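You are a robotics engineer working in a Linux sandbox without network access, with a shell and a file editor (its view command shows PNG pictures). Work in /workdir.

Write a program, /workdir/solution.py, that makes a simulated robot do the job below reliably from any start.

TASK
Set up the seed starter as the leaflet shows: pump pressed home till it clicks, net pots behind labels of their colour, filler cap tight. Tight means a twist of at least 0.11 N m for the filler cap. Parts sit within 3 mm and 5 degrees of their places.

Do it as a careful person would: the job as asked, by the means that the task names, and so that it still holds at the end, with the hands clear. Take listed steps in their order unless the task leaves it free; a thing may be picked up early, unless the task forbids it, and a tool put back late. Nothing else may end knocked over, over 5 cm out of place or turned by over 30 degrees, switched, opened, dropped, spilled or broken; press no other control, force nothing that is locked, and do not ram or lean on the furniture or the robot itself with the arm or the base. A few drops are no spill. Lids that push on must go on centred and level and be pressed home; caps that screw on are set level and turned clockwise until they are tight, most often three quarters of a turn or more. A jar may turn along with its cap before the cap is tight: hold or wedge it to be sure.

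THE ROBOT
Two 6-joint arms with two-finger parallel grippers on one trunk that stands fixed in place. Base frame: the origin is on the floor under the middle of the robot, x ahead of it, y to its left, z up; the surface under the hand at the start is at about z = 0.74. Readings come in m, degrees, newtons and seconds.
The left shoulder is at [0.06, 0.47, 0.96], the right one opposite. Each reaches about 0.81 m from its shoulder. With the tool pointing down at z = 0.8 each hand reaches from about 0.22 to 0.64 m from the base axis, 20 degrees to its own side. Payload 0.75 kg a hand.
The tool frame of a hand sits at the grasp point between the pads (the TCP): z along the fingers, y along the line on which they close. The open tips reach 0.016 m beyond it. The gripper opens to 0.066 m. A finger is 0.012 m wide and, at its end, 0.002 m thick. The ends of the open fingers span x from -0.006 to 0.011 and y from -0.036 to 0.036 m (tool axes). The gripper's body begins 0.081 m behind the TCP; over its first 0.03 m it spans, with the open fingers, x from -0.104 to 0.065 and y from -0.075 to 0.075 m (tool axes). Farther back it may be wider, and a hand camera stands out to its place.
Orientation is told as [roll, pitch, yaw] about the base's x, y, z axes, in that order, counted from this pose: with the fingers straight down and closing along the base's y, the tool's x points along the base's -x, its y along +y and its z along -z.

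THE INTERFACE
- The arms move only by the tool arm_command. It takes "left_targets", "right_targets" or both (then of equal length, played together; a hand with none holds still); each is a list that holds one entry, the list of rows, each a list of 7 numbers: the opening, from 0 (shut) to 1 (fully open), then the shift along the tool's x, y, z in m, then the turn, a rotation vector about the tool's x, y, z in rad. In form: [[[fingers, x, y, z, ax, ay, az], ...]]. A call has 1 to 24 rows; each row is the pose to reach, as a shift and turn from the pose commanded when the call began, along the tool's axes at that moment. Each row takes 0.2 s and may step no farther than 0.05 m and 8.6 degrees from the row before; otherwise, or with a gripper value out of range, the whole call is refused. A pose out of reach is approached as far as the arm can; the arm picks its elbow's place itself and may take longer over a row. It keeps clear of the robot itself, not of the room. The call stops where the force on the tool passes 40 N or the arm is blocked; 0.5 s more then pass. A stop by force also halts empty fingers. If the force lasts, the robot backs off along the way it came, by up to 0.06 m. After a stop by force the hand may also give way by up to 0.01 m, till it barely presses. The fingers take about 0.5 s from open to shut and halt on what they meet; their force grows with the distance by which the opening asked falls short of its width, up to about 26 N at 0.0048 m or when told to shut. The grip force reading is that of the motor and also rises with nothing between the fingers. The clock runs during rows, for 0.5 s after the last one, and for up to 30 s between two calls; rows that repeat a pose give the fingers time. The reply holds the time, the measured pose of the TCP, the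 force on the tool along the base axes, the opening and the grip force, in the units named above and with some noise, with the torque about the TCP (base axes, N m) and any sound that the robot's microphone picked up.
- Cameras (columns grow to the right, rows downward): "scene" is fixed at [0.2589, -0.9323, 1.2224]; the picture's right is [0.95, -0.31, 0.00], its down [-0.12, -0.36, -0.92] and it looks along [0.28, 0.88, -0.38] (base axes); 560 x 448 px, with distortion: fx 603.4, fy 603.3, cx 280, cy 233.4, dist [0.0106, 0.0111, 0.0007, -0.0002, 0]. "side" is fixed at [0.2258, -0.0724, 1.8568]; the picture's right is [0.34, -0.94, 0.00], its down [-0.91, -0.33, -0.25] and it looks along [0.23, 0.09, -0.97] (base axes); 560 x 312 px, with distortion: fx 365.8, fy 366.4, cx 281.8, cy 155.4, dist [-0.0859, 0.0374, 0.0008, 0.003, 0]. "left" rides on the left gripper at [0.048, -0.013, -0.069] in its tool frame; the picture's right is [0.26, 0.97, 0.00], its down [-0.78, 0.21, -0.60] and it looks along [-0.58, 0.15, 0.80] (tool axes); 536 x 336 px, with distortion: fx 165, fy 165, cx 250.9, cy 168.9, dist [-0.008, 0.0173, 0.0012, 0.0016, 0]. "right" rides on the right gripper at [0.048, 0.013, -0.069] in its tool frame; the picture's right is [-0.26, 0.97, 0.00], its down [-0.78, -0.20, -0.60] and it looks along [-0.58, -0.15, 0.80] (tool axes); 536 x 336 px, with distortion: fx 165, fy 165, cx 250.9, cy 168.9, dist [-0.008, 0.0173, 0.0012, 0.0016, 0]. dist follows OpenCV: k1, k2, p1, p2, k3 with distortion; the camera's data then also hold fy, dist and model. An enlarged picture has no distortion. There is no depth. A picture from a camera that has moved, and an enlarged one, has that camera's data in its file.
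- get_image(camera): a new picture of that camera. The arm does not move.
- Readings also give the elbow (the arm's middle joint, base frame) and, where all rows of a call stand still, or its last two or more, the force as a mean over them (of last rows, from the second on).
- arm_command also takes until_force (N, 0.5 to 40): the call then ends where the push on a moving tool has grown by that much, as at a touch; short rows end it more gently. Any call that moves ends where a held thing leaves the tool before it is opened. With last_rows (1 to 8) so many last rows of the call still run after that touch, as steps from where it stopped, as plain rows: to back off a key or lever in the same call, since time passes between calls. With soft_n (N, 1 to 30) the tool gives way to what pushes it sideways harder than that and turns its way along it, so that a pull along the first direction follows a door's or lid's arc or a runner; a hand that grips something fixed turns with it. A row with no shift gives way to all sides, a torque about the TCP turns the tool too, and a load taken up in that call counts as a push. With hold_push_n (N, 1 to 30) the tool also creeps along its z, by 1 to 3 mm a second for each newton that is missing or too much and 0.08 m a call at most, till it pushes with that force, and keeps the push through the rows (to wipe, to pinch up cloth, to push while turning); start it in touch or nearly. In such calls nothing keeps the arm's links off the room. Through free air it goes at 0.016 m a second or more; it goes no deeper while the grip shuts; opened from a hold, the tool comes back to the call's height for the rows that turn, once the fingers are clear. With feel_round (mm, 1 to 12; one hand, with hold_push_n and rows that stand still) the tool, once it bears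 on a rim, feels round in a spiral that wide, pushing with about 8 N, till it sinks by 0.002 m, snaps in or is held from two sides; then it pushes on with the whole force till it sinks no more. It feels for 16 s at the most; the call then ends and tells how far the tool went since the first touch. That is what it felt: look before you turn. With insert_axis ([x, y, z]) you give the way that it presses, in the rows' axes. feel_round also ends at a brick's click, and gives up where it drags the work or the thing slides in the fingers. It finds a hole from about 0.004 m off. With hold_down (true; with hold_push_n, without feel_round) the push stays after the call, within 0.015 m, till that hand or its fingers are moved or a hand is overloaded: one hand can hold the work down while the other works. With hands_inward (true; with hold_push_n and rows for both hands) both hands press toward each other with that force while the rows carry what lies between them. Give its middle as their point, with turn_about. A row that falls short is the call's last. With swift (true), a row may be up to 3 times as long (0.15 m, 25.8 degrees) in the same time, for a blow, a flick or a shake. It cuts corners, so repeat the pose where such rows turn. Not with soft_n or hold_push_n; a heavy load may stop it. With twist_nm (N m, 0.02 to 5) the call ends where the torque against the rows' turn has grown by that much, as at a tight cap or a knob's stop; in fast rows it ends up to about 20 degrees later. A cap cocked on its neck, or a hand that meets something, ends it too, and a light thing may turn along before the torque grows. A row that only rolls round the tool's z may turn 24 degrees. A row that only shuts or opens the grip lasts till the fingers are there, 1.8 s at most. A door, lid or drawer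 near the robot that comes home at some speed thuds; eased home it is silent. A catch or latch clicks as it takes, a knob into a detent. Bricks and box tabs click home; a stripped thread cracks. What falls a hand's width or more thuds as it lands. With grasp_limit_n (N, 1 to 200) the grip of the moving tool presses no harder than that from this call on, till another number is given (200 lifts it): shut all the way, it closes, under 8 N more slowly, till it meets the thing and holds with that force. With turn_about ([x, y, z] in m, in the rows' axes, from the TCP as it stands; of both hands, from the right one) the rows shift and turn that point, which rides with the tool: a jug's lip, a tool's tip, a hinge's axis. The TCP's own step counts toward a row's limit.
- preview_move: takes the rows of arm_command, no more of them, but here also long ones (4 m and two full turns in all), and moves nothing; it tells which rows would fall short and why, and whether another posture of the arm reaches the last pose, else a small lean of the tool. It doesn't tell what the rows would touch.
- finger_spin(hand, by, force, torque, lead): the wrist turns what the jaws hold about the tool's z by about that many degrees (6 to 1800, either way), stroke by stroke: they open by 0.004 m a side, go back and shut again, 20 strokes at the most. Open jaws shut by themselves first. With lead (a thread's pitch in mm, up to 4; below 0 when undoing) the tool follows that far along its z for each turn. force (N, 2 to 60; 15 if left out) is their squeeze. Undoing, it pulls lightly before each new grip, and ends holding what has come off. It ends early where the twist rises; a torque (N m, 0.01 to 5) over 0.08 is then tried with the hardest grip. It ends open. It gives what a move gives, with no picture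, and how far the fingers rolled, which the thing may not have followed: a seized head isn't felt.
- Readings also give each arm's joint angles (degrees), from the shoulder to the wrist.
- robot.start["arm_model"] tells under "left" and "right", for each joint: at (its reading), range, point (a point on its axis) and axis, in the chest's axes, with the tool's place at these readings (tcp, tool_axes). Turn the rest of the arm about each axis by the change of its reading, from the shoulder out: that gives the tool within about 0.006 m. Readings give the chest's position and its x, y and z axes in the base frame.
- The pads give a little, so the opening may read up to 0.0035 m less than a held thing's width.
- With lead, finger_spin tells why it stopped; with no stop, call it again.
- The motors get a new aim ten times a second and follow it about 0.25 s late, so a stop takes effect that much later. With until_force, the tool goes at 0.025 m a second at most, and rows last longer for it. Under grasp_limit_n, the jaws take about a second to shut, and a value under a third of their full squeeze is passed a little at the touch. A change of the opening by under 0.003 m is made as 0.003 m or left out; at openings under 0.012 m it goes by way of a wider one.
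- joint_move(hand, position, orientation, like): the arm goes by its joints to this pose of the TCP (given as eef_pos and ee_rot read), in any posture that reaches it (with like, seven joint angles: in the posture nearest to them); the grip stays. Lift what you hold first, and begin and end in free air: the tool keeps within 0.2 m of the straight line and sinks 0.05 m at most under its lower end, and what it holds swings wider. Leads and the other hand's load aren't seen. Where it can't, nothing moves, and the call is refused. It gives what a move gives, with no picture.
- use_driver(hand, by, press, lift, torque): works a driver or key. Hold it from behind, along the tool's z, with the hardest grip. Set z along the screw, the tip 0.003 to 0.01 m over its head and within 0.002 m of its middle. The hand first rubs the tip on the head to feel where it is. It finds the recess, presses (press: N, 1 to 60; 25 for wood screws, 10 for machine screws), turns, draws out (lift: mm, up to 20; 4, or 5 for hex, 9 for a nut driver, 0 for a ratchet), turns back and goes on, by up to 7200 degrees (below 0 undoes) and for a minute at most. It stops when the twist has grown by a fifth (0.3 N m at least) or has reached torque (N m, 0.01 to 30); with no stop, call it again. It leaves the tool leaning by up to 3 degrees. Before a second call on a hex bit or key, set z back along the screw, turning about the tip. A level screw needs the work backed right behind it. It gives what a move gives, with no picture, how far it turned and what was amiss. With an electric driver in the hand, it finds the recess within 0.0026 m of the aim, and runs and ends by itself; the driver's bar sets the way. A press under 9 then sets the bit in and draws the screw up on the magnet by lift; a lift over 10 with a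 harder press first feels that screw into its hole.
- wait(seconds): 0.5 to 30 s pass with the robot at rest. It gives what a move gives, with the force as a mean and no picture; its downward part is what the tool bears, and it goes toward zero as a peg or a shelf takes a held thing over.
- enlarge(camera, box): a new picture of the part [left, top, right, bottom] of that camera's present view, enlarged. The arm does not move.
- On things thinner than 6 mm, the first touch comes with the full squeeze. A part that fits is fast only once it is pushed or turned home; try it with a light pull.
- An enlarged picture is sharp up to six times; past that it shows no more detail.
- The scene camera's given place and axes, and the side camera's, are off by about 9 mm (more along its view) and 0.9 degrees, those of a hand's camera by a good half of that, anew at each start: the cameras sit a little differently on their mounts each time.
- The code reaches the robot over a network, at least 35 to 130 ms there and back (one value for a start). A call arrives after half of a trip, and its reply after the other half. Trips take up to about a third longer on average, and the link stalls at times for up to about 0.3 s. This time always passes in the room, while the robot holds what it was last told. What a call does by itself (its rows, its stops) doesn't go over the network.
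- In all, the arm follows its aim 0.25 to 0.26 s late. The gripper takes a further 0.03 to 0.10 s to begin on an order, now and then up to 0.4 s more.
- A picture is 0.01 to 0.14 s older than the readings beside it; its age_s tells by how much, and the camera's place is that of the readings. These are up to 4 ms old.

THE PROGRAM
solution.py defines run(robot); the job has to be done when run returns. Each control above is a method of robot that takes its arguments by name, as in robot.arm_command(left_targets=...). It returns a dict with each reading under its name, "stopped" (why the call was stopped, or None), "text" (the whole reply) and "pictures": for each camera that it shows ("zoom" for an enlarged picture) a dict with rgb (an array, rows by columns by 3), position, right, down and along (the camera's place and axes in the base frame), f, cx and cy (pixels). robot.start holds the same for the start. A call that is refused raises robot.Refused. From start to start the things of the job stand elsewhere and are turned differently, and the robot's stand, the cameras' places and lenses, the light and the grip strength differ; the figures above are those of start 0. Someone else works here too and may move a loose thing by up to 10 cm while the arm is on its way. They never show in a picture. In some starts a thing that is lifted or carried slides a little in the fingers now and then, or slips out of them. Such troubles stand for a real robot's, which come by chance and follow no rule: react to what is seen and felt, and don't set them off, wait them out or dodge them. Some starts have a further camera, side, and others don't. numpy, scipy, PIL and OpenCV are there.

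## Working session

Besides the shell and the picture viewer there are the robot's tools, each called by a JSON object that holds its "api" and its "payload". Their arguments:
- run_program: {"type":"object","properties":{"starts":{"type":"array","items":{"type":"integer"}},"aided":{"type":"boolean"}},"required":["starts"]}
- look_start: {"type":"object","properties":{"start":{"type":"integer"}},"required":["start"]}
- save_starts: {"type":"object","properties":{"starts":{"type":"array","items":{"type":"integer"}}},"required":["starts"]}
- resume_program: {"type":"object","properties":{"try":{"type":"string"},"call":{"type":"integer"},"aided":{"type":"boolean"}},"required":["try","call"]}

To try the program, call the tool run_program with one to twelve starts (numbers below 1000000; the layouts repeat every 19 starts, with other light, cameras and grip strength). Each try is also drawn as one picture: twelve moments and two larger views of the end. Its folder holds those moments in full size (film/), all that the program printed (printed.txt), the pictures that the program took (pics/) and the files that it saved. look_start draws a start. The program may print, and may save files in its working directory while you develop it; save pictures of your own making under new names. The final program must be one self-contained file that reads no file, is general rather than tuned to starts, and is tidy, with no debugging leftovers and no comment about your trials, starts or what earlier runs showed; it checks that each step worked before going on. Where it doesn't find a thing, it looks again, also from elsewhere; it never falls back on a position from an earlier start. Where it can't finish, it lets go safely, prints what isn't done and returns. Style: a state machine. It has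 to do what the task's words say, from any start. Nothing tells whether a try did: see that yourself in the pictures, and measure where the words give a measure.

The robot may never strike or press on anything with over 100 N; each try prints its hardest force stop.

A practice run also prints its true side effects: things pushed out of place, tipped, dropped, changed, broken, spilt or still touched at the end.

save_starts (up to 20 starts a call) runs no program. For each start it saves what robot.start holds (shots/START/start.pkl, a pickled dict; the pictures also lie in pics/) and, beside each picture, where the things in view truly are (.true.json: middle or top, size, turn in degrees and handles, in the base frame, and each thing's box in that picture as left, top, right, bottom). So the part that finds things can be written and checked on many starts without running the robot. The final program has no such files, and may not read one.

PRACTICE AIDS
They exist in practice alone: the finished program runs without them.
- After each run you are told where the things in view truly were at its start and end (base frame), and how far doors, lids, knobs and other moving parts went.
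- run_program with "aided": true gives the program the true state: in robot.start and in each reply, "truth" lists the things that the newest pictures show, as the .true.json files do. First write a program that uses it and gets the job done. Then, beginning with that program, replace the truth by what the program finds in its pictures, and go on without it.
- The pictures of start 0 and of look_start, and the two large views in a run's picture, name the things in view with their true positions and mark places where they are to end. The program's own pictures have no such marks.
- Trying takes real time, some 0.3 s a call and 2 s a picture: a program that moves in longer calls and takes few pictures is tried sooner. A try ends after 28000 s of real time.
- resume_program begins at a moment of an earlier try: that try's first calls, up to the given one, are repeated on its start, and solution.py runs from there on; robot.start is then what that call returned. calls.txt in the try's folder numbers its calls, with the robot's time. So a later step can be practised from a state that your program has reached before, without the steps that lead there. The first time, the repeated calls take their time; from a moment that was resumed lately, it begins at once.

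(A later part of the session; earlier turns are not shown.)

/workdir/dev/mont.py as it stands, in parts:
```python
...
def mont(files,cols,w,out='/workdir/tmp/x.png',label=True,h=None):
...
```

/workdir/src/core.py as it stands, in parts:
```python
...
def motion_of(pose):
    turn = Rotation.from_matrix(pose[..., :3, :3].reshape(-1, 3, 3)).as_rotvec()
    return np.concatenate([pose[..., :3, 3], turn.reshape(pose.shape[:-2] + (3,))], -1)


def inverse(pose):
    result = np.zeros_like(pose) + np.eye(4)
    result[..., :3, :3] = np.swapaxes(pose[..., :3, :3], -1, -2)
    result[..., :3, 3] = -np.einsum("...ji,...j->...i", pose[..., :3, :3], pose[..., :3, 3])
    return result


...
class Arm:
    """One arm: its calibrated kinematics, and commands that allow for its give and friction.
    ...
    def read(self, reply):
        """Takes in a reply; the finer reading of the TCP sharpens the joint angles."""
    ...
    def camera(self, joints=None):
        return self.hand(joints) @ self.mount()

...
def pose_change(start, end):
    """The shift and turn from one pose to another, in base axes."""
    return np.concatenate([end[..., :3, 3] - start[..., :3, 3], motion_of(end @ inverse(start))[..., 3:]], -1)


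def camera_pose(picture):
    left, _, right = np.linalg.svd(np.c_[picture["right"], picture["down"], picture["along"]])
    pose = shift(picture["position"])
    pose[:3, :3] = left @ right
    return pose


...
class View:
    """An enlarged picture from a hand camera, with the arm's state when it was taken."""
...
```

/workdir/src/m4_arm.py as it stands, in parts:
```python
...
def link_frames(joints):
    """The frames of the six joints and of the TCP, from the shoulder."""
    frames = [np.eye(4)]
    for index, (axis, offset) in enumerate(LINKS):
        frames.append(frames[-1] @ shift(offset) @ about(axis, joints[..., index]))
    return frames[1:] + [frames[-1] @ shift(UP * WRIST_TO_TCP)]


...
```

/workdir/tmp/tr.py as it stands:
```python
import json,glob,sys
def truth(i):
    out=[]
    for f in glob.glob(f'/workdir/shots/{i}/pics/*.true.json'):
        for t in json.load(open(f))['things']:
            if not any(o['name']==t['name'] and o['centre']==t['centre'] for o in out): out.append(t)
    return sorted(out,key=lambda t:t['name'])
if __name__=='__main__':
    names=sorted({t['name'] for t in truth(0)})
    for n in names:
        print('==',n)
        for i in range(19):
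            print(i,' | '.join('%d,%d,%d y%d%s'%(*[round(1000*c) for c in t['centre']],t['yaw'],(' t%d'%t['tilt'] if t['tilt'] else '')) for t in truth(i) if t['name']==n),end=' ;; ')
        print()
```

{"api": "run_program", "payload": {"starts": [19,22,24,26,27,28,29,31,32,33,35,36], "aided": true}}

```text
start 19: the program ran to its end; ended at 114 s after 76 calls; force stops 0; side effects: none; picture: runs/014_start19/film.png
truly, at the start (base frame, m): seed starter tank middle [0.577, -0.04, 0.791], turned -90.0 degrees; grow deck middle [0.44, -0.04, 0.756], turned -90.0 degrees; green net pot middle [0.51, 0.215, 0.77], turned -90.0 degrees; peat cone middle [0.66, 0.12, 0.772], turned -112.0 degrees; sprouting dome middle [0.255, -0.226, 0.759], turned -157.0 degrees; purple net pot middle [0.498, 0.295, 0.77], turned -123.0 degrees; peat cone middle [0.456, 0.362, 0.764], turned 35.0 degrees; sprouting dome middle [0.297, -0.13, 0.759], turned -33.0 degrees; orange net pot middle [0.504, 0.156, 0.77], turned -5.0 degrees; peat cone middle [0.585, 0.327, 0.772], turned 133.0 degrees; sprouting dome middle [0.468, -0.262, 0.767], turned -84.0 degrees; lamp post middle [0.525, -0.22, 0.819], turned -90.0 degrees; lamp hood middle [0.589, -0.38, 0.759], turned 72.0 degrees; water pump middle [0.435, 0.135, 0.771], turned -90.0 degrees; filler cap middle [0.435, 0.225, 0.756], turned -90.0 degrees; green potting mat middle [0.545, -0.04, 0.751], turned -90.0 degrees
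truly, at the end (base frame, m): seed starter tank middle [0.577, -0.04, 0.791], turned -90.0 degrees; grow deck middle [0.44, -0.04, 0.756], turned -90.0 degrees; green net pot middle [0.51, 0.215, 0.77], turned -90.0 degrees; peat cone middle [0.66, 0.12, 0.772], turned -112.0 degrees; sprouting dome middle [0.255, -0.226, 0.759], turned -157.0 degrees; purple net pot middle [0.498, 0.295, 0.77], turned -123.0 degrees; peat cone middle [0.456, 0.362, 0.764], turned 35.0 degrees; sprouting dome middle [0.297, -0.13, 0.759], turned -33.0 degrees; orange net pot middle [0.504, 0.156, 0.77], turned -5.0 degrees; peat cone middle [0.585, 0.327, 0.772], turned 133.0 degrees; sprouting dome middle [0.468, -0.262, 0.767], turned -84.0 degrees; lamp post middle [0.525, -0.22, 0.819], turned -90.0 degrees; lamp hood middle [0.589, -0.38, 0.759], turned 72.0 degrees; water pump middle [0.435, 0.135, 0.771], turned -90.0 degrees; filler cap middle [0.435, 0.225, 0.756], turned -90.0 degrees
/workdir/runs/014_start19 True 2
done 76 113.6 1.286176609

start 22: the program ran to its end; ended at 108 s after 75 calls; force stops 0; side effects: none; picture: runs/014_start22/film.png
truly, at the start (base frame, m): seed starter tank middle [0.609, -0.052, 0.791], turned -84.0 degrees; grow deck middle [0.35, 0.007, 0.754], turned -151.0 degrees; green net pot middle [0.51, 0.215, 0.77], turned -90.0 degrees; peat cone middle [0.647, 0.139, 0.772], turned -17.0 degrees; sprouting dome middle [0.294, -0.137, 0.759], turned 100.0 degrees; purple net pot middle [0.51, 0.29, 0.77], turned -90.0 degrees; peat cone middle [0.44, 0.378, 0.752], turned 0.0 degrees; sprouting dome middle [0.438, -0.176, 0.767], turned -137.0 degrees; orange net pot middle [0.51, 0.14, 0.77], turned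 -90.0 degrees; peat cone middle [0.65, 0.217, 0.772], turned -35.0 degrees; sprouting dome middle [0.412, -0.393, 0.767], turned -96.0 degrees; lamp post middle [0.525, -0.22, 0.819], turned -90.0 degrees; lamp hood middle [0.631, -0.406, 0.759], turned -100.0 degrees; water pump middle [0.418, 0.141, 0.763], turned -5.0 degrees; filler cap middle [0.435, 0.225, 0.756], turned -90.0 degrees; green potting mat middle [0.545, -0.04, 0.751], turned -90.0 degrees
truly, at the end (base frame, m): seed starter tank middle [0.609, -0.052, 0.791], turned -84.0 degrees; grow deck middle [0.35, 0.007, 0.754], turned -151.0 degrees; green net pot middle [0.51, 0.215, 0.77], turned -90.0 degrees; peat cone middle [0.647, 0.139, 0.772], turned -17.0 degrees; sprouting dome middle [0.294, -0.137, 0.759], turned 100.0 degrees; purple net pot middle [0.51, 0.29, 0.77], turned -90.0 degrees; peat cone middle [0.44, 0.378, 0.752], turned 0.0 degrees; sprouting dome middle [0.438, -0.176, 0.767], turned -137.0 degrees; orange net pot middle [0.51, 0.14, 0.77], turned -90.0 degrees; peat cone middle [0.65, 0.217, 0.772], turned -35.0 degrees; sprouting dome middle [0.412, -0.393, 0.767], turned -96.0 degrees; lamp post middle [0.525, -0.22, 0.819], turned -90.0 degrees; lamp hood middle [0.631, -0.406, 0.759], turned -100.0 degrees; water pump middle [0.418, 0.141, 0.763], turned -5.0 degrees; filler cap middle [0.435, 0.225, 0.756], turned -90.0 degrees
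/workdir/runs/014_start22 True 2
done 75 108.2 1.270094446

start 24: the program ran to its end; ended at 106 s after 76 calls; force stops 0; side effects: none; picture: runs/014_start24/film.png
truly, at the start (base frame, m): seed starter tank middle [0.577, -0.04, 0.791], turned -90.0 degrees; grow deck middle [0.344, -0.03, 0.754], turned -177.0 degrees; green net pot middle [0.51, 0.215, 0.77], turned -90.0 degrees; peat cone middle [0.631, 0.18, 0.772], turned 85.0 degrees; sprouting dome middle [0.413, -0.17, 0.767], turned -41.0 degrees; purple net pot middle [0.51, 0.29, 0.77], turned -90.0 degrees; peat cone middle [0.661, 0.277, 0.772], turned 174.0 degrees; sprouting dome middle [0.311, -0.334, 0.759], turned 89.0 degrees; orange net pot middle [0.51, 0.14, 0.77], turned -90.0 degrees; peat cone middle [0.551, 0.388, 0.752], turned 173.0 degrees; sprouting dome middle [0.428, -0.33, 0.767], turned 37.0 degrees; lamp post middle [0.525, -0.22, 0.819], turned -90.0 degrees; lamp hood middle [0.596, -0.35, 0.759], turned -177.0 degrees; water pump middle [0.435, 0.135, 0.771], turned -90.0 degrees; filler cap middle [0.435, 0.225, 0.756], turned -90.0 degrees; green potting mat middle [0.545, -0.04, 0.751], turned -90.0 degrees
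truly, at the end (base frame, m): seed starter tank middle [0.577, -0.04, 0.791], turned -90.0 degrees; grow deck middle [0.344, -0.03, 0.754], turned -177.0 degrees; green net pot middle [0.51, 0.215, 0.77], turned -90.0 degrees; peat cone middle [0.631, 0.18, 0.772], turned 85.0 degrees; sprouting dome middle [0.413, -0.17, 0.767], turned -41.0 degrees; purple net pot middle [0.51, 0.29, 0.77], turned -90.0 degrees; peat cone middle [0.661, 0.277, 0.772], turned 174.0 degrees; sprouting dome middle [0.311, -0.334, 0.759], turned 89.0 degrees; orange net pot middle [0.51, 0.14, 0.77], turned -90.0 degrees; peat cone middle [0.551, 0.388, 0.752], turned 173.0 degrees; sprouting dome middle [0.428, -0.33, 0.767], turned 37.0 degrees; lamp post middle [0.525, -0.22, 0.819], turned -90.0 degrees; lamp hood middle [0.596, -0.35, 0.759], turned -177.0 degrees; water pump middle [0.435, 0.135, 0.771], turned -90.0 degrees; filler cap middle [0.435, 0.225, 0.756], turned -90.0 degrees
/workdir/runs/014_start24 True 2
done 76 106.5 1.305282716

start 26: the program ran to its end; ended at 101 s after 74 calls; force stops 0; side effects: none; picture: runs/014_start26/film.png
truly, at the start (base frame, m): seed starter tank middle [0.579, -0.013, 0.791], turned 174.0 degrees; grow deck middle [0.346, -0.041, 0.753], turned -52.0 degrees; green net pot middle [0.51, 0.215, 0.77], turned -90.0 degrees; peat cone middle [0.673, -0.157, 0.772], turned 52.0 degrees; sprouting dome middle [0.304, -0.194, 0.759], turned 62.0 degrees; purple net pot middle [0.51, 0.29, 0.77], turned -90.0 degrees; peat cone middle [0.624, 0.196, 0.772], turned 156.0 degrees; sprouting dome middle [0.303, -0.291, 0.759], turned -36.0 degrees; orange net pot middle [0.506, 0.152, 0.77], turned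 -60.0 degrees; peat cone middle [0.607, 0.381, 0.752], turned -5.0 degrees; sprouting dome middle [0.302, -0.398, 0.759], turned -4.0 degrees; lamp post middle [0.525, -0.22, 0.819], turned -90.0 degrees; lamp hood middle [0.617, -0.398, 0.759], turned -59.0 degrees; water pump middle [0.435, 0.135, 0.771], turned -90.0 degrees; filler cap middle [0.435, 0.225, 0.756], turned -90.0 degrees; green potting mat middle [0.545, -0.04, 0.751], turned -90.0 degrees
truly, at the end (base frame, m): seed starter tank middle [0.579, -0.013, 0.791], turned 174.0 degrees; grow deck middle [0.346, -0.041, 0.753], turned -52.0 degrees; green net pot middle [0.51, 0.215, 0.77], turned -90.0 degrees; peat cone middle [0.673, -0.157, 0.772], turned 52.0 degrees; sprouting dome middle [0.304, -0.194, 0.759], turned 62.0 degrees; purple net pot middle [0.51, 0.29, 0.77], turned -90.0 degrees; peat cone middle [0.624, 0.196, 0.772], turned 156.0 degrees; sprouting dome middle [0.303, -0.291, 0.759], turned -36.0 degrees; orange net pot middle [0.506, 0.152, 0.77], turned -60.0 degrees; peat cone middle [0.607, 0.381, 0.752], turned -5.0 degrees; sprouting dome middle [0.302, -0.398, 0.759], turned -4.0 degrees; lamp post middle [0.525, -0.22, 0.819], turned -90.0 degrees; lamp hood middle [0.617, -0.398, 0.759], turned -59.0 degrees; water pump middle [0.435, 0.135, 0.771], turned -90.0 degrees; filler cap middle [0.435, 0.225, 0.756], turned -90.0 degrees
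/workdir/runs/014_start26 True 2
done 74 100.5 1.250050346

start 27: the program ran to its end; ended at 109 s after 76 calls; force stops 0; side effects: none; picture: runs/014_start27/film.png
truly, at the start (base frame, m): seed starter tank middle [0.583, -0.059, 0.791], turned 91.0 degrees; grow deck middle [0.378, 0.004, 0.755], turned -49.0 degrees; green net pot middle [0.498, 0.229, 0.77], turned 122.0 degrees; peat cone middle [0.635, 0.166, 0.772], turned -164.0 degrees; sprouting dome middle [0.459, -0.415, 0.767], turned -58.0 degrees; purple net pot middle [0.51, 0.29, 0.77], turned -90.0 degrees; peat cone middle [0.612, 0.285, 0.772], turned 101.0 degrees; sprouting dome middle [0.34, -0.142, 0.759], turned 180.0 degrees; orange net pot middle [0.522, 0.134, 0.77], turned 144.0 degrees; peat cone middle [0.564, 0.273, 0.772], turned -23.0 degrees; sprouting dome middle [0.332, -0.387, 0.759], turned -6.0 degrees; lamp post middle [0.525, -0.22, 0.819], turned -90.0 degrees; lamp hood middle [0.647, -0.389, 0.759], turned -51.0 degrees; water pump middle [0.435, 0.135, 0.771], turned -90.0 degrees; filler cap middle [0.435, 0.225, 0.756], turned -90.0 degrees; green potting mat middle [0.545, -0.04, 0.751], turned -90.0 degrees
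truly, at the end (base frame, m): seed starter tank middle [0.583, -0.059, 0.791], turned 91.0 degrees; grow deck middle [0.378, 0.004, 0.755], turned -49.0 degrees; green net pot middle [0.498, 0.229, 0.77], turned 122.0 degrees; peat cone middle [0.635, 0.166, 0.772], turned -164.0 degrees; sprouting dome middle [0.459, -0.415, 0.767], turned -58.0 degrees; purple net pot middle [0.51, 0.29, 0.77], turned -90.0 degrees; peat cone middle [0.612, 0.285, 0.772], turned 101.0 degrees; sprouting dome middle [0.34, -0.142, 0.759], turned 180.0 degrees; orange net pot middle [0.522, 0.134, 0.77], turned 144.0 degrees; peat cone middle [0.564, 0.273, 0.772], turned -23.0 degrees; sprouting dome middle [0.332, -0.387, 0.759], turned -6.0 degrees; lamp post middle [0.525, -0.22, 0.819], turned -90.0 degrees; lamp hood middle [0.647, -0.389, 0.759], turned -51.0 degrees; water pump middle [0.435, 0.135, 0.771], turned -90.0 degrees; filler cap middle [0.435, 0.225, 0.756], turned -90.0 degrees
/workdir/runs/014_start27 True 2
done 76 109.4 1.276541225

start 28: the program ran to its end; ended at 87 s after 72 calls; force stops 0; side effects: none; picture: runs/014_start28/film.png
truly, at the start (base frame, m): seed starter tank middle [0.577, -0.04, 0.791], turned -90.0 degrees; grow deck middle [0.423, -0.012, 0.756], turned -94.0 degrees; green net pot middle [0.51, 0.215, 0.77], turned -90.0 degrees; peat cone middle [0.642, 0.128, 0.772], turned 7.0 degrees; sprouting dome middle [0.278, -0.273, 0.759], turned -117.0 degrees; purple net pot middle [0.51, 0.29, 0.77], turned -90.0 degrees; peat cone middle [0.651, 0.213, 0.772], turned -103.0 degrees; sprouting dome middle [0.451, -0.186, 0.767], turned 144.0 degrees; orange net pot middle [0.497, 0.16, 0.77], turned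 -81.0 degrees; peat cone middle [0.578, 0.342, 0.772], turned -60.0 degrees; sprouting dome middle [0.291, -0.356, 0.759], turned 12.0 degrees; lamp post middle [0.525, -0.22, 0.819], turned -90.0 degrees; lamp hood middle [0.587, -0.365, 0.759], turned 38.0 degrees; water pump middle [0.433, 0.148, 0.763], turned -49.0 degrees; filler cap middle [0.425, 0.234, 0.756], turned -17.0 degrees; green potting mat middle [0.545, -0.04, 0.751], turned -90.0 degrees
truly, at the end (base frame, m): seed starter tank middle [0.577, -0.04, 0.791], turned -90.0 degrees; grow deck middle [0.423, -0.012, 0.756], turned -94.0 degrees; green net pot middle [0.51, 0.215, 0.77], turned -90.0 degrees; peat cone middle [0.642, 0.128, 0.772], turned 7.0 degrees; sprouting dome middle [0.278, -0.273, 0.759], turned -117.0 degrees; purple net pot middle [0.51, 0.29, 0.77], turned -90.0 degrees; peat cone middle [0.651, 0.213, 0.772], turned -103.0 degrees; sprouting dome middle [0.451, -0.186, 0.767], turned 144.0 degrees; orange net pot middle [0.497, 0.16, 0.77], turned -81.0 degrees; peat cone middle [0.578, 0.342, 0.772], turned -60.0 degrees; sprouting dome middle [0.291, -0.356, 0.759], turned 12.0 degrees; lamp post middle [0.525, -0.22, 0.819], turned -90.0 degrees; lamp hood middle [0.587, -0.365, 0.759], turned 38.0 degrees; water pump middle [0.433, 0.148, 0.763], turned -49.0 degrees; filler cap middle [0.425, 0.234, 0.756], turned -17.0 degrees
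/workdir/runs/014_start28 True 2
done 72 87.3 1.276925233

start 29: the program ran to its end; ended at 99 s after 74 calls; force stops 0; side effects: none; picture: runs/014_start29/film.png
truly, at the start (base frame, m): seed starter tank middle [0.577, 0.01, 0.791], turned -90.0 degrees; grow deck middle [0.381, 0.041, 0.755], turned 111.0 degrees; green net pot middle [0.51, 0.265, 0.77], turned -90.0 degrees; peat cone middle [0.601, 0.227, 0.772], turned -178.0 degrees; sprouting dome middle [0.355, -0.142, 0.759], turned 168.0 degrees; purple net pot middle [0.51, 0.34, 0.77], turned -90.0 degrees; peat cone middle [0.581, 0.374, 0.772], turned -14.0 degrees; sprouting dome middle [0.452, -0.111, 0.767], turned -170.0 degrees; orange net pot middle [0.521, 0.199, 0.77], turned 145.0 degrees; peat cone middle [0.728, 0.281, 0.752], turned 79.0 degrees; sprouting dome middle [0.277, -0.274, 0.759], turned 122.0 degrees; lamp post middle [0.525, -0.17, 0.819], turned -90.0 degrees; lamp hood middle [0.582, -0.335, 0.759], turned 177.0 degrees; water pump middle [0.455, 0.187, 0.763], turned 68.0 degrees; filler cap middle [0.435, 0.275, 0.756], turned -90.0 degrees; green potting mat middle [0.545, 0.01, 0.751], turned -90.0 degrees
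truly, at the end (base frame, m): seed starter tank middle [0.577, 0.01, 0.791], turned -90.0 degrees; grow deck middle [0.381, 0.041, 0.755], turned 111.0 degrees; green net pot middle [0.51, 0.265, 0.77], turned -90.0 degrees; peat cone middle [0.601, 0.227, 0.772], turned -178.0 degrees; sprouting dome middle [0.355, -0.142, 0.759], turned 168.0 degrees; purple net pot middle [0.51, 0.34, 0.77], turned -90.0 degrees; peat cone middle [0.581, 0.374, 0.772], turned -14.0 degrees; sprouting dome middle [0.452, -0.111, 0.767], turned -170.0 degrees; orange net pot middle [0.521, 0.199, 0.77], turned 145.0 degrees; peat cone middle [0.728, 0.281, 0.752], turned 79.0 degrees; sprouting dome middle [0.277, -0.274, 0.759], turned 122.0 degrees; lamp post middle [0.525, -0.17, 0.819], turned -90.0 degrees; lamp hood middle [0.582, -0.335, 0.759], turned 177.0 degrees; water pump middle [0.455, 0.187, 0.763], turned 68.0 degrees; filler cap middle [0.435, 0.275, 0.756], turned -90.0 degrees
/workdir/runs/014_start29 True 2
done 74 99.0 1.247699502

start 31: the program ran to its end; ended at 106 s after 76 calls; force stops 0; side effects: none; picture: runs/014_start31/film.png
truly, at the start (base frame, m): seed starter tank middle [0.577, -0.04, 0.791], turned -90.0 degrees; grow deck middle [0.336, 0.046, 0.753], turned 167.0 degrees; green net pot middle [0.51, 0.215, 0.77], turned -90.0 degrees; peat cone middle [0.568, 0.159, 0.772], turned -14.0 degrees; sprouting dome middle [0.31, -0.202, 0.759], turned -53.0 degrees; purple net pot middle [0.51, 0.29, 0.77], turned -90.0 degrees; peat cone middle [0.623, 0.223, 0.772], turned 54.0 degrees; sprouting dome middle [0.354, -0.301, 0.759], turned 39.0 degrees; orange net pot middle [0.51, 0.14, 0.77], turned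 -90.0 degrees; peat cone middle [0.63, 0.315, 0.772], turned 140.0 degrees; sprouting dome middle [0.463, -0.232, 0.767], turned -120.0 degrees; lamp post middle [0.525, -0.22, 0.819], turned -90.0 degrees; lamp hood middle [0.685, -0.338, 0.759], turned -6.0 degrees; water pump middle [0.418, 0.141, 0.763], turned 6.0 degrees; filler cap middle [0.435, 0.225, 0.756], turned -90.0 degrees; green potting mat middle [0.545, -0.04, 0.751], turned -90.0 degrees
truly, at the end (base frame, m): seed starter tank middle [0.577, -0.04, 0.791], turned -90.0 degrees; grow deck middle [0.336, 0.046, 0.753], turned 167.0 degrees; green net pot middle [0.51, 0.215, 0.77], turned -90.0 degrees; peat cone middle [0.568, 0.159, 0.772], turned -14.0 degrees; sprouting dome middle [0.31, -0.202, 0.759], turned -53.0 degrees; purple net pot middle [0.51, 0.29, 0.77], turned -90.0 degrees; peat cone middle [0.623, 0.223, 0.772], turned 54.0 degrees; sprouting dome middle [0.354, -0.301, 0.759], turned 39.0 degrees; orange net pot middle [0.51, 0.14, 0.77], turned -90.0 degrees; peat cone middle [0.63, 0.315, 0.772], turned 140.0 degrees; sprouting dome middle [0.463, -0.232, 0.767], turned -120.0 degrees; lamp post middle [0.525, -0.22, 0.819], turned -90.0 degrees; lamp hood middle [0.685, -0.338, 0.759], turned -6.0 degrees; water pump middle [0.418, 0.141, 0.763], turned 6.0 degrees; filler cap middle [0.435, 0.225, 0.756], turned -90.0 degrees
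/workdir/runs/014_start31 True 2
done 76 106.3 1.301161892

start 32: the program ran to its end; ended at 108 s after 76 calls; force stops 0; side effects: none; picture: runs/014_start32/film.png
truly, at the start (base frame, m): seed starter tank middle [0.629, -0.063, 0.791], turned -93.0 degrees; grow deck middle [0.413, -0.022, 0.756], turned 171.0 degrees; green net pot middle [0.51, 0.215, 0.77], turned -90.0 degrees; peat cone middle [0.512, 0.057, 0.772], turned -126.0 degrees; sprouting dome middle [0.341, -0.248, 0.759], turned -97.0 degrees; purple net pot middle [0.51, 0.29, 0.77], turned -90.0 degrees; peat cone middle [0.677, 0.285, 0.772], turned -119.0 degrees; sprouting dome middle [0.468, -0.289, 0.767], turned 157.0 degrees; orange net pot middle [0.51, 0.14, 0.77], turned -90.0 degrees; peat cone middle [0.604, 0.318, 0.772], turned 68.0 degrees; sprouting dome middle [0.261, -0.306, 0.759], turned -126.0 degrees; lamp post middle [0.525, -0.22, 0.819], turned -90.0 degrees; lamp hood middle [0.621, -0.336, 0.759], turned -88.0 degrees; water pump middle [0.422, 0.137, 0.763], turned 79.0 degrees; filler cap middle [0.435, 0.225, 0.756], turned -90.0 degrees; green potting mat middle [0.545, -0.04, 0.751], turned -90.0 degrees
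truly, at the end (base frame, m): seed starter tank middle [0.629, -0.063, 0.791], turned -93.0 degrees; grow deck middle [0.413, -0.022, 0.756], turned 171.0 degrees; green net pot middle [0.51, 0.215, 0.77], turned -90.0 degrees; peat cone middle [0.512, 0.057, 0.772], turned -126.0 degrees; sprouting dome middle [0.341, -0.248, 0.759], turned -97.0 degrees; purple net pot middle [0.51, 0.29, 0.77], turned -90.0 degrees; peat cone middle [0.677, 0.285, 0.772], turned -119.0 degrees; sprouting dome middle [0.468, -0.289, 0.767], turned 157.0 degrees; orange net pot middle [0.51, 0.14, 0.77], turned -90.0 degrees; peat cone middle [0.604, 0.318, 0.772], turned 68.0 degrees; sprouting dome middle [0.261, -0.306, 0.759], turned -126.0 degrees; lamp post middle [0.525, -0.22, 0.819], turned -90.0 degrees; lamp hood middle [0.621, -0.336, 0.759], turned -88.0 degrees; water pump middle [0.422, 0.137, 0.763], turned 79.0 degrees; filler cap middle [0.435, 0.225, 0.756], turned -90.0 degrees
/workdir/runs/014_start32 True 2
done 76 108.1 1.287175824

start 33: the program ran to its end; ended at 96 s after 74 calls; force stops 0; side effects: none; picture: runs/014_start33/film.png
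truly, at the start (base frame, m): seed starter tank middle [0.554, 0.039, 0.791], turned 158.0 degrees; grow deck middle [0.326, 0.154, 0.748], turned -93.0 degrees; green net pot middle [0.574, 0.268, 0.77], turned 57.0 degrees; peat cone middle [0.579, -0.105, 0.772], turned 11.0 degrees; sprouting dome middle [0.504, -0.118, 0.767], turned 22.0 degrees; purple net pot middle [0.56, 0.34, 0.77], turned -90.0 degrees; peat cone middle [0.596, 0.412, 0.764], turned -149.0 degrees; sprouting dome middle [0.373, -0.329, 0.759], turned -77.0 degrees; orange net pot middle [0.56, 0.19, 0.77], turned -90.0 degrees; peat cone middle [0.679, 0.366, 0.772], turned 141.0 degrees; sprouting dome middle [0.272, -0.156, 0.759], turned -129.0 degrees; lamp post middle [0.575, -0.17, 0.819], turned -90.0 degrees; lamp hood middle [0.534, -0.325, 0.759], turned 96.0 degrees; water pump middle [0.485, 0.185, 0.771], turned -90.0 degrees; filler cap middle [0.485, 0.275, 0.756], turned -90.0 degrees
truly, at the end (base frame, m): seed starter tank middle [0.554, 0.039, 0.791], turned 158.0 degrees; grow deck middle [0.326, 0.154, 0.748], turned -93.0 degrees; green net pot middle [0.574, 0.268, 0.77], turned 57.0 degrees; peat cone middle [0.579, -0.105, 0.772], turned 11.0 degrees; sprouting dome middle [0.504, -0.118, 0.767], turned 22.0 degrees; purple net pot middle [0.56, 0.34, 0.77], turned -90.0 degrees; peat cone middle [0.596, 0.412, 0.764], turned -149.0 degrees; sprouting dome middle [0.373, -0.329, 0.759], turned -77.0 degrees; orange net pot middle [0.56, 0.19, 0.77], turned -90.0 degrees; peat cone middle [0.679, 0.366, 0.772], turned 141.0 degrees; sprouting dome middle [0.272, -0.156, 0.759], turned -129.0 degrees; lamp post middle [0.575, -0.17, 0.819], turned -90.0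 degrees; lamp hood middle [0.534, -0.325, 0.759], turned 96.0 degrees; water pump middle [0.485, 0.185, 0.771], turned -90.0 degrees; filler cap middle [0.485, 0.275, 0.756], turned -90.0 degrees
/workdir/runs/014_start33 True 2
done 74 96.0 1.259914204

start 35: the program ran to its end; ended at 96 s after 73 calls; force stops 0; side effects: none; picture: runs/014_start35/film.png
truly, at the start (base frame, m): seed starter tank middle [0.602, 0.067, 0.791], turned 85.0 degrees; grow deck middle [0.394, 0.036, 0.756], turned 7.0 degrees; green net pot middle [0.51, 0.315, 0.77], turned -90.0 degrees; peat cone middle [0.672, 0.271, 0.772], turned -152.0 degrees; sprouting dome middle [0.461, -0.095, 0.767], turned 73.0 degrees; purple net pot middle [0.51, 0.39, 0.77], turned -90.0 degrees; peat cone middle [0.57, 0.49, 0.752], turned 11.0 degrees; sprouting dome middle [0.376, -0.269, 0.763], turned -128.0 degrees; orange net pot middle [0.51, 0.24, 0.77], turned -90.0 degrees; peat cone middle [0.451, 0.464, 0.764], turned -43.0 degrees; sprouting dome middle [0.301, -0.074, 0.759], turned 18.0 degrees; lamp post middle [0.525, -0.12, 0.819], turned -90.0 degrees; lamp hood middle [0.647, -0.302, 0.759], turned 144.0 degrees; water pump middle [0.435, 0.235, 0.771], turned -90.0 degrees; filler cap middle [0.435, 0.325, 0.756], turned -90.0 degrees; green potting mat middle [0.545, 0.06, 0.751], turned -90.0 degrees
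truly, at the end (base frame, m): seed starter tank middle [0.602, 0.067, 0.791], turned 85.0 degrees; grow deck middle [0.394, 0.036, 0.756], turned 7.0 degrees; green net pot middle [0.51, 0.315, 0.77], turned -90.0 degrees; peat cone middle [0.672, 0.271, 0.772], turned -152.0 degrees; sprouting dome middle [0.461, -0.095, 0.767], turned 73.0 degrees; purple net pot middle [0.51, 0.39, 0.77], turned -90.0 degrees; peat cone middle [0.57, 0.49, 0.752], turned 11.0 degrees; sprouting dome middle [0.376, -0.269, 0.763], turned -128.0 degrees; orange net pot middle [0.51, 0.24, 0.77], turned -90.0 degrees; peat cone middle [0.451, 0.464, 0.764], turned -43.0 degrees; sprouting dome middle [0.301, -0.074, 0.759], turned 18.0 degrees; lamp post middle [0.525, -0.12, 0.819], turned -90.0 degrees; lamp hood middle [0.647, -0.302, 0.759], turned 144.0 degrees; water pump middle [0.435, 0.235, 0.771], turned -90.0 degrees; filler cap middle [0.435, 0.325, 0.756], turned -90.0 degrees
/workdir/runs/014_start35 True 2
done 73 96.3 1.258957281

start 36: the program ran to its end; ended at 109 s after 76 calls; force stops 0; side effects: none; picture: runs/014_start36/film.png
truly, at the start (base frame, m): seed starter tank middle [0.622, -0.047, 0.791], turned 79.0 degrees; grow deck middle [0.379, -0.077, 0.755], turned -4.0 degrees; green net pot middle [0.51, 0.215, 0.77], turned -90.0 degrees; peat cone middle [0.642, 0.121, 0.772], turned -9.0 degrees; sprouting dome middle [0.437, -0.307, 0.767], turned -172.0 degrees; purple net pot middle [0.51, 0.29, 0.77], turned -90.0 degrees; peat cone middle [0.532, 0.387, 0.752], turned -3.0 degrees; sprouting dome middle [0.291, -0.22, 0.759], turned -41.0 degrees; orange net pot middle [0.51, 0.14, 0.77], turned -90.0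 degrees; peat cone middle [0.613, 0.256, 0.772], turned -89.0 degrees; sprouting dome middle [0.311, -0.382, 0.759], turned -17.0 degrees; lamp post middle [0.525, -0.22, 0.819], turned -90.0 degrees; lamp hood middle [0.646, -0.412, 0.759], turned -151.0 degrees; water pump middle [0.425, 0.139, 0.763], turned -57.0 degrees; filler cap middle [0.435, 0.225, 0.756], turned -90.0 degrees; green potting mat middle [0.545, -0.04, 0.751], turned -90.0 degrees
truly, at the end (base frame, m): seed starter tank middle [0.622, -0.047, 0.791], turned 79.0 degrees; grow deck middle [0.379, -0.077, 0.755], turned -4.0 degrees; green net pot middle [0.51, 0.215, 0.77], turned -90.0 degrees; peat cone middle [0.642, 0.121, 0.772], turned -9.0 degrees; sprouting dome middle [0.437, -0.307, 0.767], turned -172.0 degrees; purple net pot middle [0.51, 0.29, 0.77], turned -90.0 degrees; peat cone middle [0.532, 0.387, 0.752], turned -3.0 degrees; sprouting dome middle [0.291, -0.22, 0.759], turned -41.0 degrees; orange net pot middle [0.51, 0.14, 0.77], turned -90.0 degrees; peat cone middle [0.613, 0.256, 0.772], turned -89.0 degrees; sprouting dome middle [0.311, -0.382, 0.759], turned -17.0 degrees; lamp post middle [0.525, -0.22, 0.819], turned -90.0 degrees; lamp hood middle [0.646, -0.412, 0.759], turned -151.0 degrees; water pump middle [0.425, 0.139, 0.763], turned -57.0 degrees; filler cap middle [0.435, 0.225, 0.756], turned -90.0 degrees
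/workdir/runs/014_start36 True 2
done 76 108.6 1.274987009
```

```bash
cd /workdir
cat > dev/data.py <<'E'
import pickle,sys,numpy as np,cv2,types
sys.path.insert(0,'/workdir/src');sys.path.insert(0,'/workdir/tmp');sys.path.insert(0,'/workdir/dev')
import core as C,mont
from tr import truth
np.set_printoptions(precision=2,suppress=True,linewidth=190)
STARTS=[19,22,24,26,27,28,29,31,32,33,35,36]
def load(run):
    L=pickle.load(open(f'/workdir/runs/{run}/log.pkl','rb'));robot=types.SimpleNamespace(start=L['start'])
    arms={s:C.Arm(robot,s) for s in('left','right')};views=[]
    for i,(name,args,rep,note,_) in enumerate(L['calls']):
        if 'left_eef_pos' in rep:
            for a in arms.values(): a.read(rep)
        if name=='enlarge':
            p=dict(rep['pictures']['zoom']);p['rgb']=cv2.imdecode(p['rgb'],1);v=C.View(arms[args['camera']],p);v.note=note;v.p=p;v.truth=rep.get('truth');v.call=i+1;views.append(v)
    return arms,views,L
def show(ims,cols,w): mont.mont([np.ascontiguousarray(i[:,:,::-1]) for i in ims],cols,w)
E
cd dev; python3 - <<'E'
from data import *
arms,views,L=load('014_start19')
show([v.rgb for v in views if v.note=='survey'],4,400)
for v in views[::3]:
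    print(v.note,v.arm.side,round(v.focal),v.centre,C.pose_change(v.arm.camera(v.joints),C.camera_pose(v.p))*[1e3,1e3,1e3,57.3,57.3,57.3])
E
```

```text
survey left 368 [269.2 373.3] [ 0.16 -0.45 -0.01 -0.04  0.01 -0.03]
survey left 326 [266.3 331. ] [-1.89  0.57 -0.3  -0.04  0.02 -0.  ]
survey left 318 [265.3 323.4] [-0.14 -0.43  0.14 -0.04 -0.1   0.01]
fingers left 362 [265.9 190.6] [-0.23  0.84  0.12  0.04 -0.04  0.01]
tank left 380 [270.3 379.5] [-0.54 -1.17  0.45 -0.04 -0.04  0.06]
fingers left 362 [265.9 190.6] [-0.1  -0.83  0.69 -0.05 -0.01  0.03]
survey right 370 [269.2 371.5] [ 0.28  0.21 -0.47 -0.02  0.01  0.04]
survey right 322 [267.2 327.1] [-0.1   0.81 -0.44 -0.06 -0.01 -0.05]
survey right 320 [269.2 325.2] [ 0.24  0.19 -0.12 -0.13  0.13 -0.14]
fingers right 360 [273.5 193.7] [ 0.16  0.57 -0.23 -0.06 -0.01  0.02]
tank right 380 [270.3 377. ] [ 0.51  0.09 -0.53  0.02  0.03  0.01]
fingers right 360 [273.5 193.7] [ 0.74  0.47 -0.14 -0.    0.05  0.  ]
```

View /workdir/tmp/x.png

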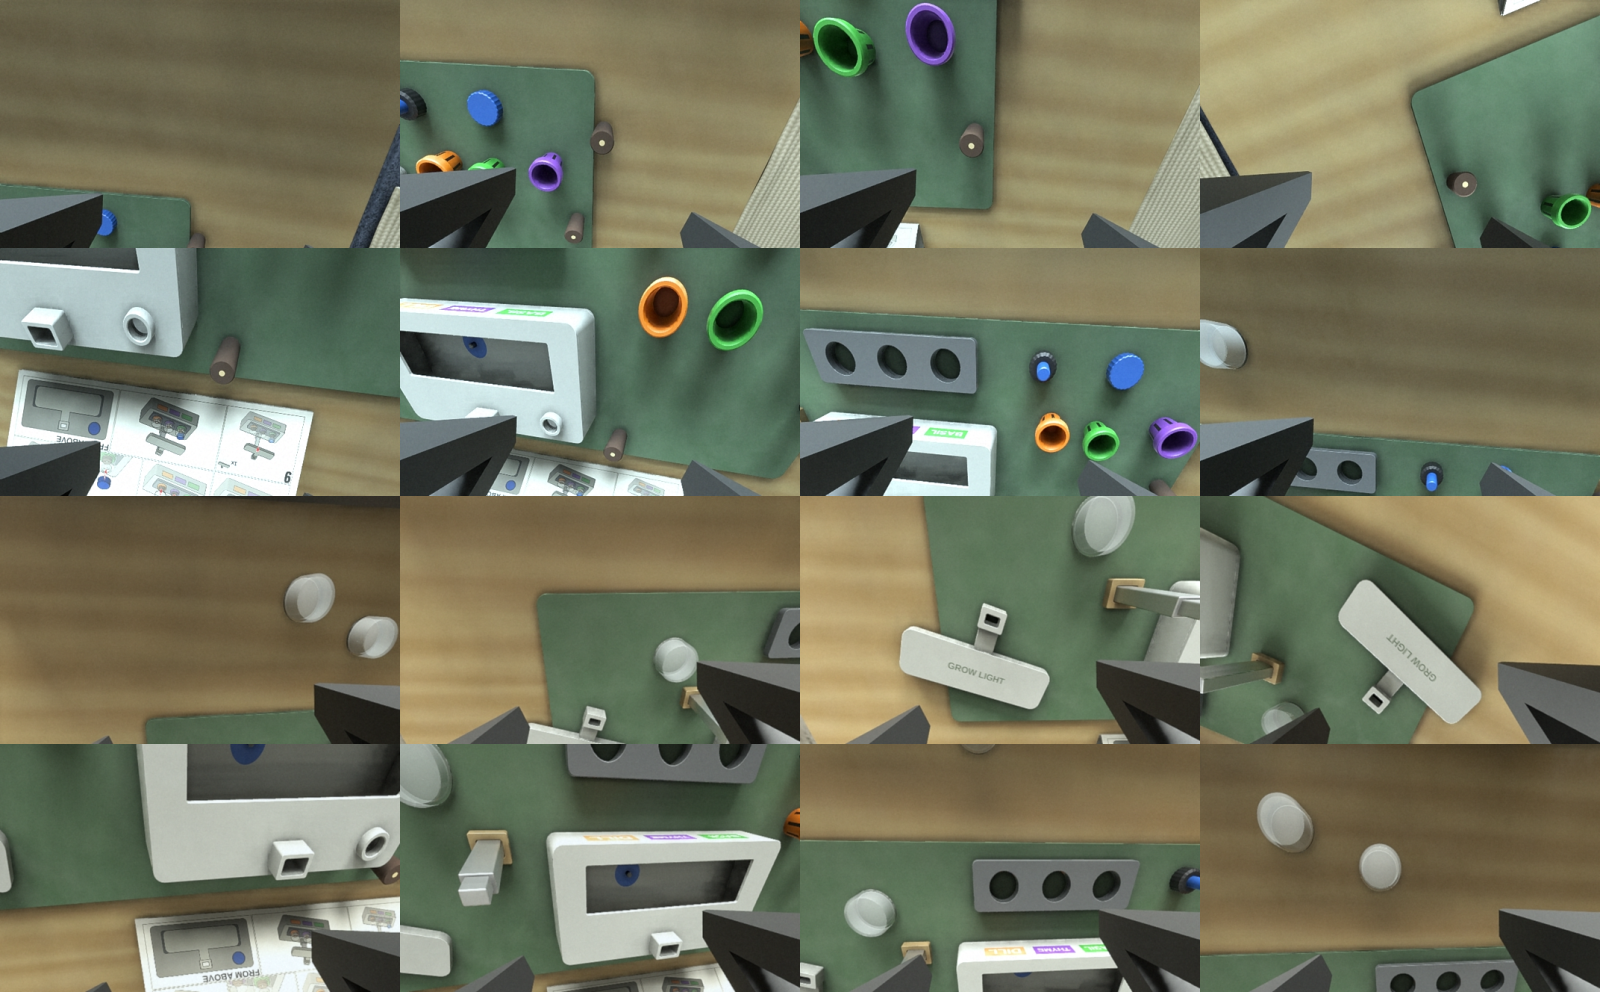

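```bash
cd /workdir/dev; export OMP_NUM_THREADS=1 OPENBLAS_NUM_THREADS=1; python3 - <<'E'
from data import *
from scipy.spatial.transform import Rotation as R
for st in (19,22,24,26):
  L=pickle.load(open(f'/workdir/runs/014_start{st}/log.pkl','rb'));robot=types.SimpleNamespace(start=L['start'])
  for s in('left','right'):
    a=C.Arm(robot,s);d=[];A=[];b=[];rot=[]
    for i,(name,args,rep,note,_) in enumerate(L['calls']):
        if 'left_eef_pos' in rep:
            a.read(rep);q=np.delete(rep[s+'_joint angles'],2)*C.DEG*a.signs;F=a.shoulder@C.link_frames(q)[-1]
            if name!='enlarge' and (s+'_targets' in args): d.append(C.pose_change(F,a.tcp))
        if name=='enlarge' and args['camera']==s:
            P=C.camera_pose(rep['pictures']['zoom']);A.append(np.c_[a.tcp[:3,:3],np.eye(3)]);b.append(P[:3,3]-a.tcp[:3,3]);rot.append(C.motion_of(C.inverse(a.tcp)@P)[3:])
    A=np.vstack(A);b=np.hstack(b);x=np.linalg.lstsq(A,b,rcond=None)[0];k=np.array([1e3]*3+[57.3]*3)
    print(st,s,'tcp-FK',np.mean(d,0)*k,np.std(d,0)*k,'mount,off',x*1e3,'res',np.std(A@x-b)*1e3//.01*.01,np.mean(rot,0).round(4).tolist())
p=L['start']['pictures']['left'];print({k:v for k,v in p.items() if k!='rgb'});print(L['start']['chest position'],L['start']['arm_model']['left']['point'][1])
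print(L['calls'][5][2]['text'][:900])
E
```

```text
19 left tcp-FK [ 0.08  0.05  0.14 -0.03 -0.03  0.06] [0.21 0.2  0.33 0.03 0.06 0.04] mount,off [ 47.78 -12.63 -69.17  -1.17  -0.06   0.51] res 0.14 [-0.5438, -0.4185, 1.2635]
19 right tcp-FK [ 0.11  0.11  0.05  0.02 -0.02 -0.03] [0.28 0.25 0.38 0.05 0.07 0.05] mount,off [ 47.85  12.82 -69.11   0.21   0.38  -0.02] res 0.13 [-0.4477, -0.5824, 1.7585]
22 left tcp-FK [ 0.03 -0.21  0.1  -0.03 -0.02  0.05] [0.21 0.33 0.31 0.04 0.05 0.06] mount,off [ 47.79 -12.67 -69.43   0.95   0.85   0.33] res 0.18 [-0.5443, -0.4186, 1.2628]
22 right tcp-FK [ 0.04 -0.06  0.02  0.02 -0.03 -0.02] [0.17 0.21 0.32 0.04 0.06 0.05] mount,off [ 47.75  12.63 -69.28   0.08  -0.51  -0.27] res 0.12 [-0.4483, -0.5822, 1.7572]
24 left tcp-FK [ 0.13 -0.07  0.03 -0.02 -0.01  0.03] [0.22 0.27 0.36 0.05 0.05 0.04] mount,off [ 47.81 -12.5  -69.33  -1.31  -0.56   0.4 ] res 0.14 [-0.5443, -0.419, 1.2647]
24 right tcp-FK [ 0.17  0.02  0.01  0.01 -0.01 -0.05] [0.21 0.28 0.31 0.05 0.05 0.06] mount,off [ 47.85  12.58 -69.58   0.14   0.72  -0.58] res 0.14 [-0.4487, -0.5828, 1.7591]
26 left tcp-FK [ 0.21  0.03 -0.1  -0.01 -0.01  0.06] [0.2  0.23 0.31 0.05 0.08 0.05] mount,off [ 47.87 -12.61 -69.66   0.89  -0.68   0.09] res 0.19 [-0.5443, -0.4176, 1.2634]
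26 right tcp-FK [ 0.24  0.13  0.04  0.02 -0.01 -0.04] [0.21 0.21 0.36 0.05 0.06 0.05] mount,off [ 47.78  12.59 -69.14  -0.53  -0.2   -0.17] res 0.17 [-0.449, -0.5818, 1.7586]
{'position': array([0.22, 0.1 , 1.14]), 'right': array([-0.25,  0.97,  0.02]), 'down': array([0.78, 0.19, 0.59]), 'along': array([ 0.57,  0.17, -0.81]), 'f': 165.0, 'cx': 250.9, 'cy': 168.9, 'fy': 165.0, 'dist': array([-0.01,  0.02,  0.  ,  0.  ,  0.  ]), 'model': 'radial', 'age_s': 0.043}
[-0.0002, 0.0, 0.96] [0.06, 0.47, 0.0]
2.23 times; it has an f, cx and cy of its own
```

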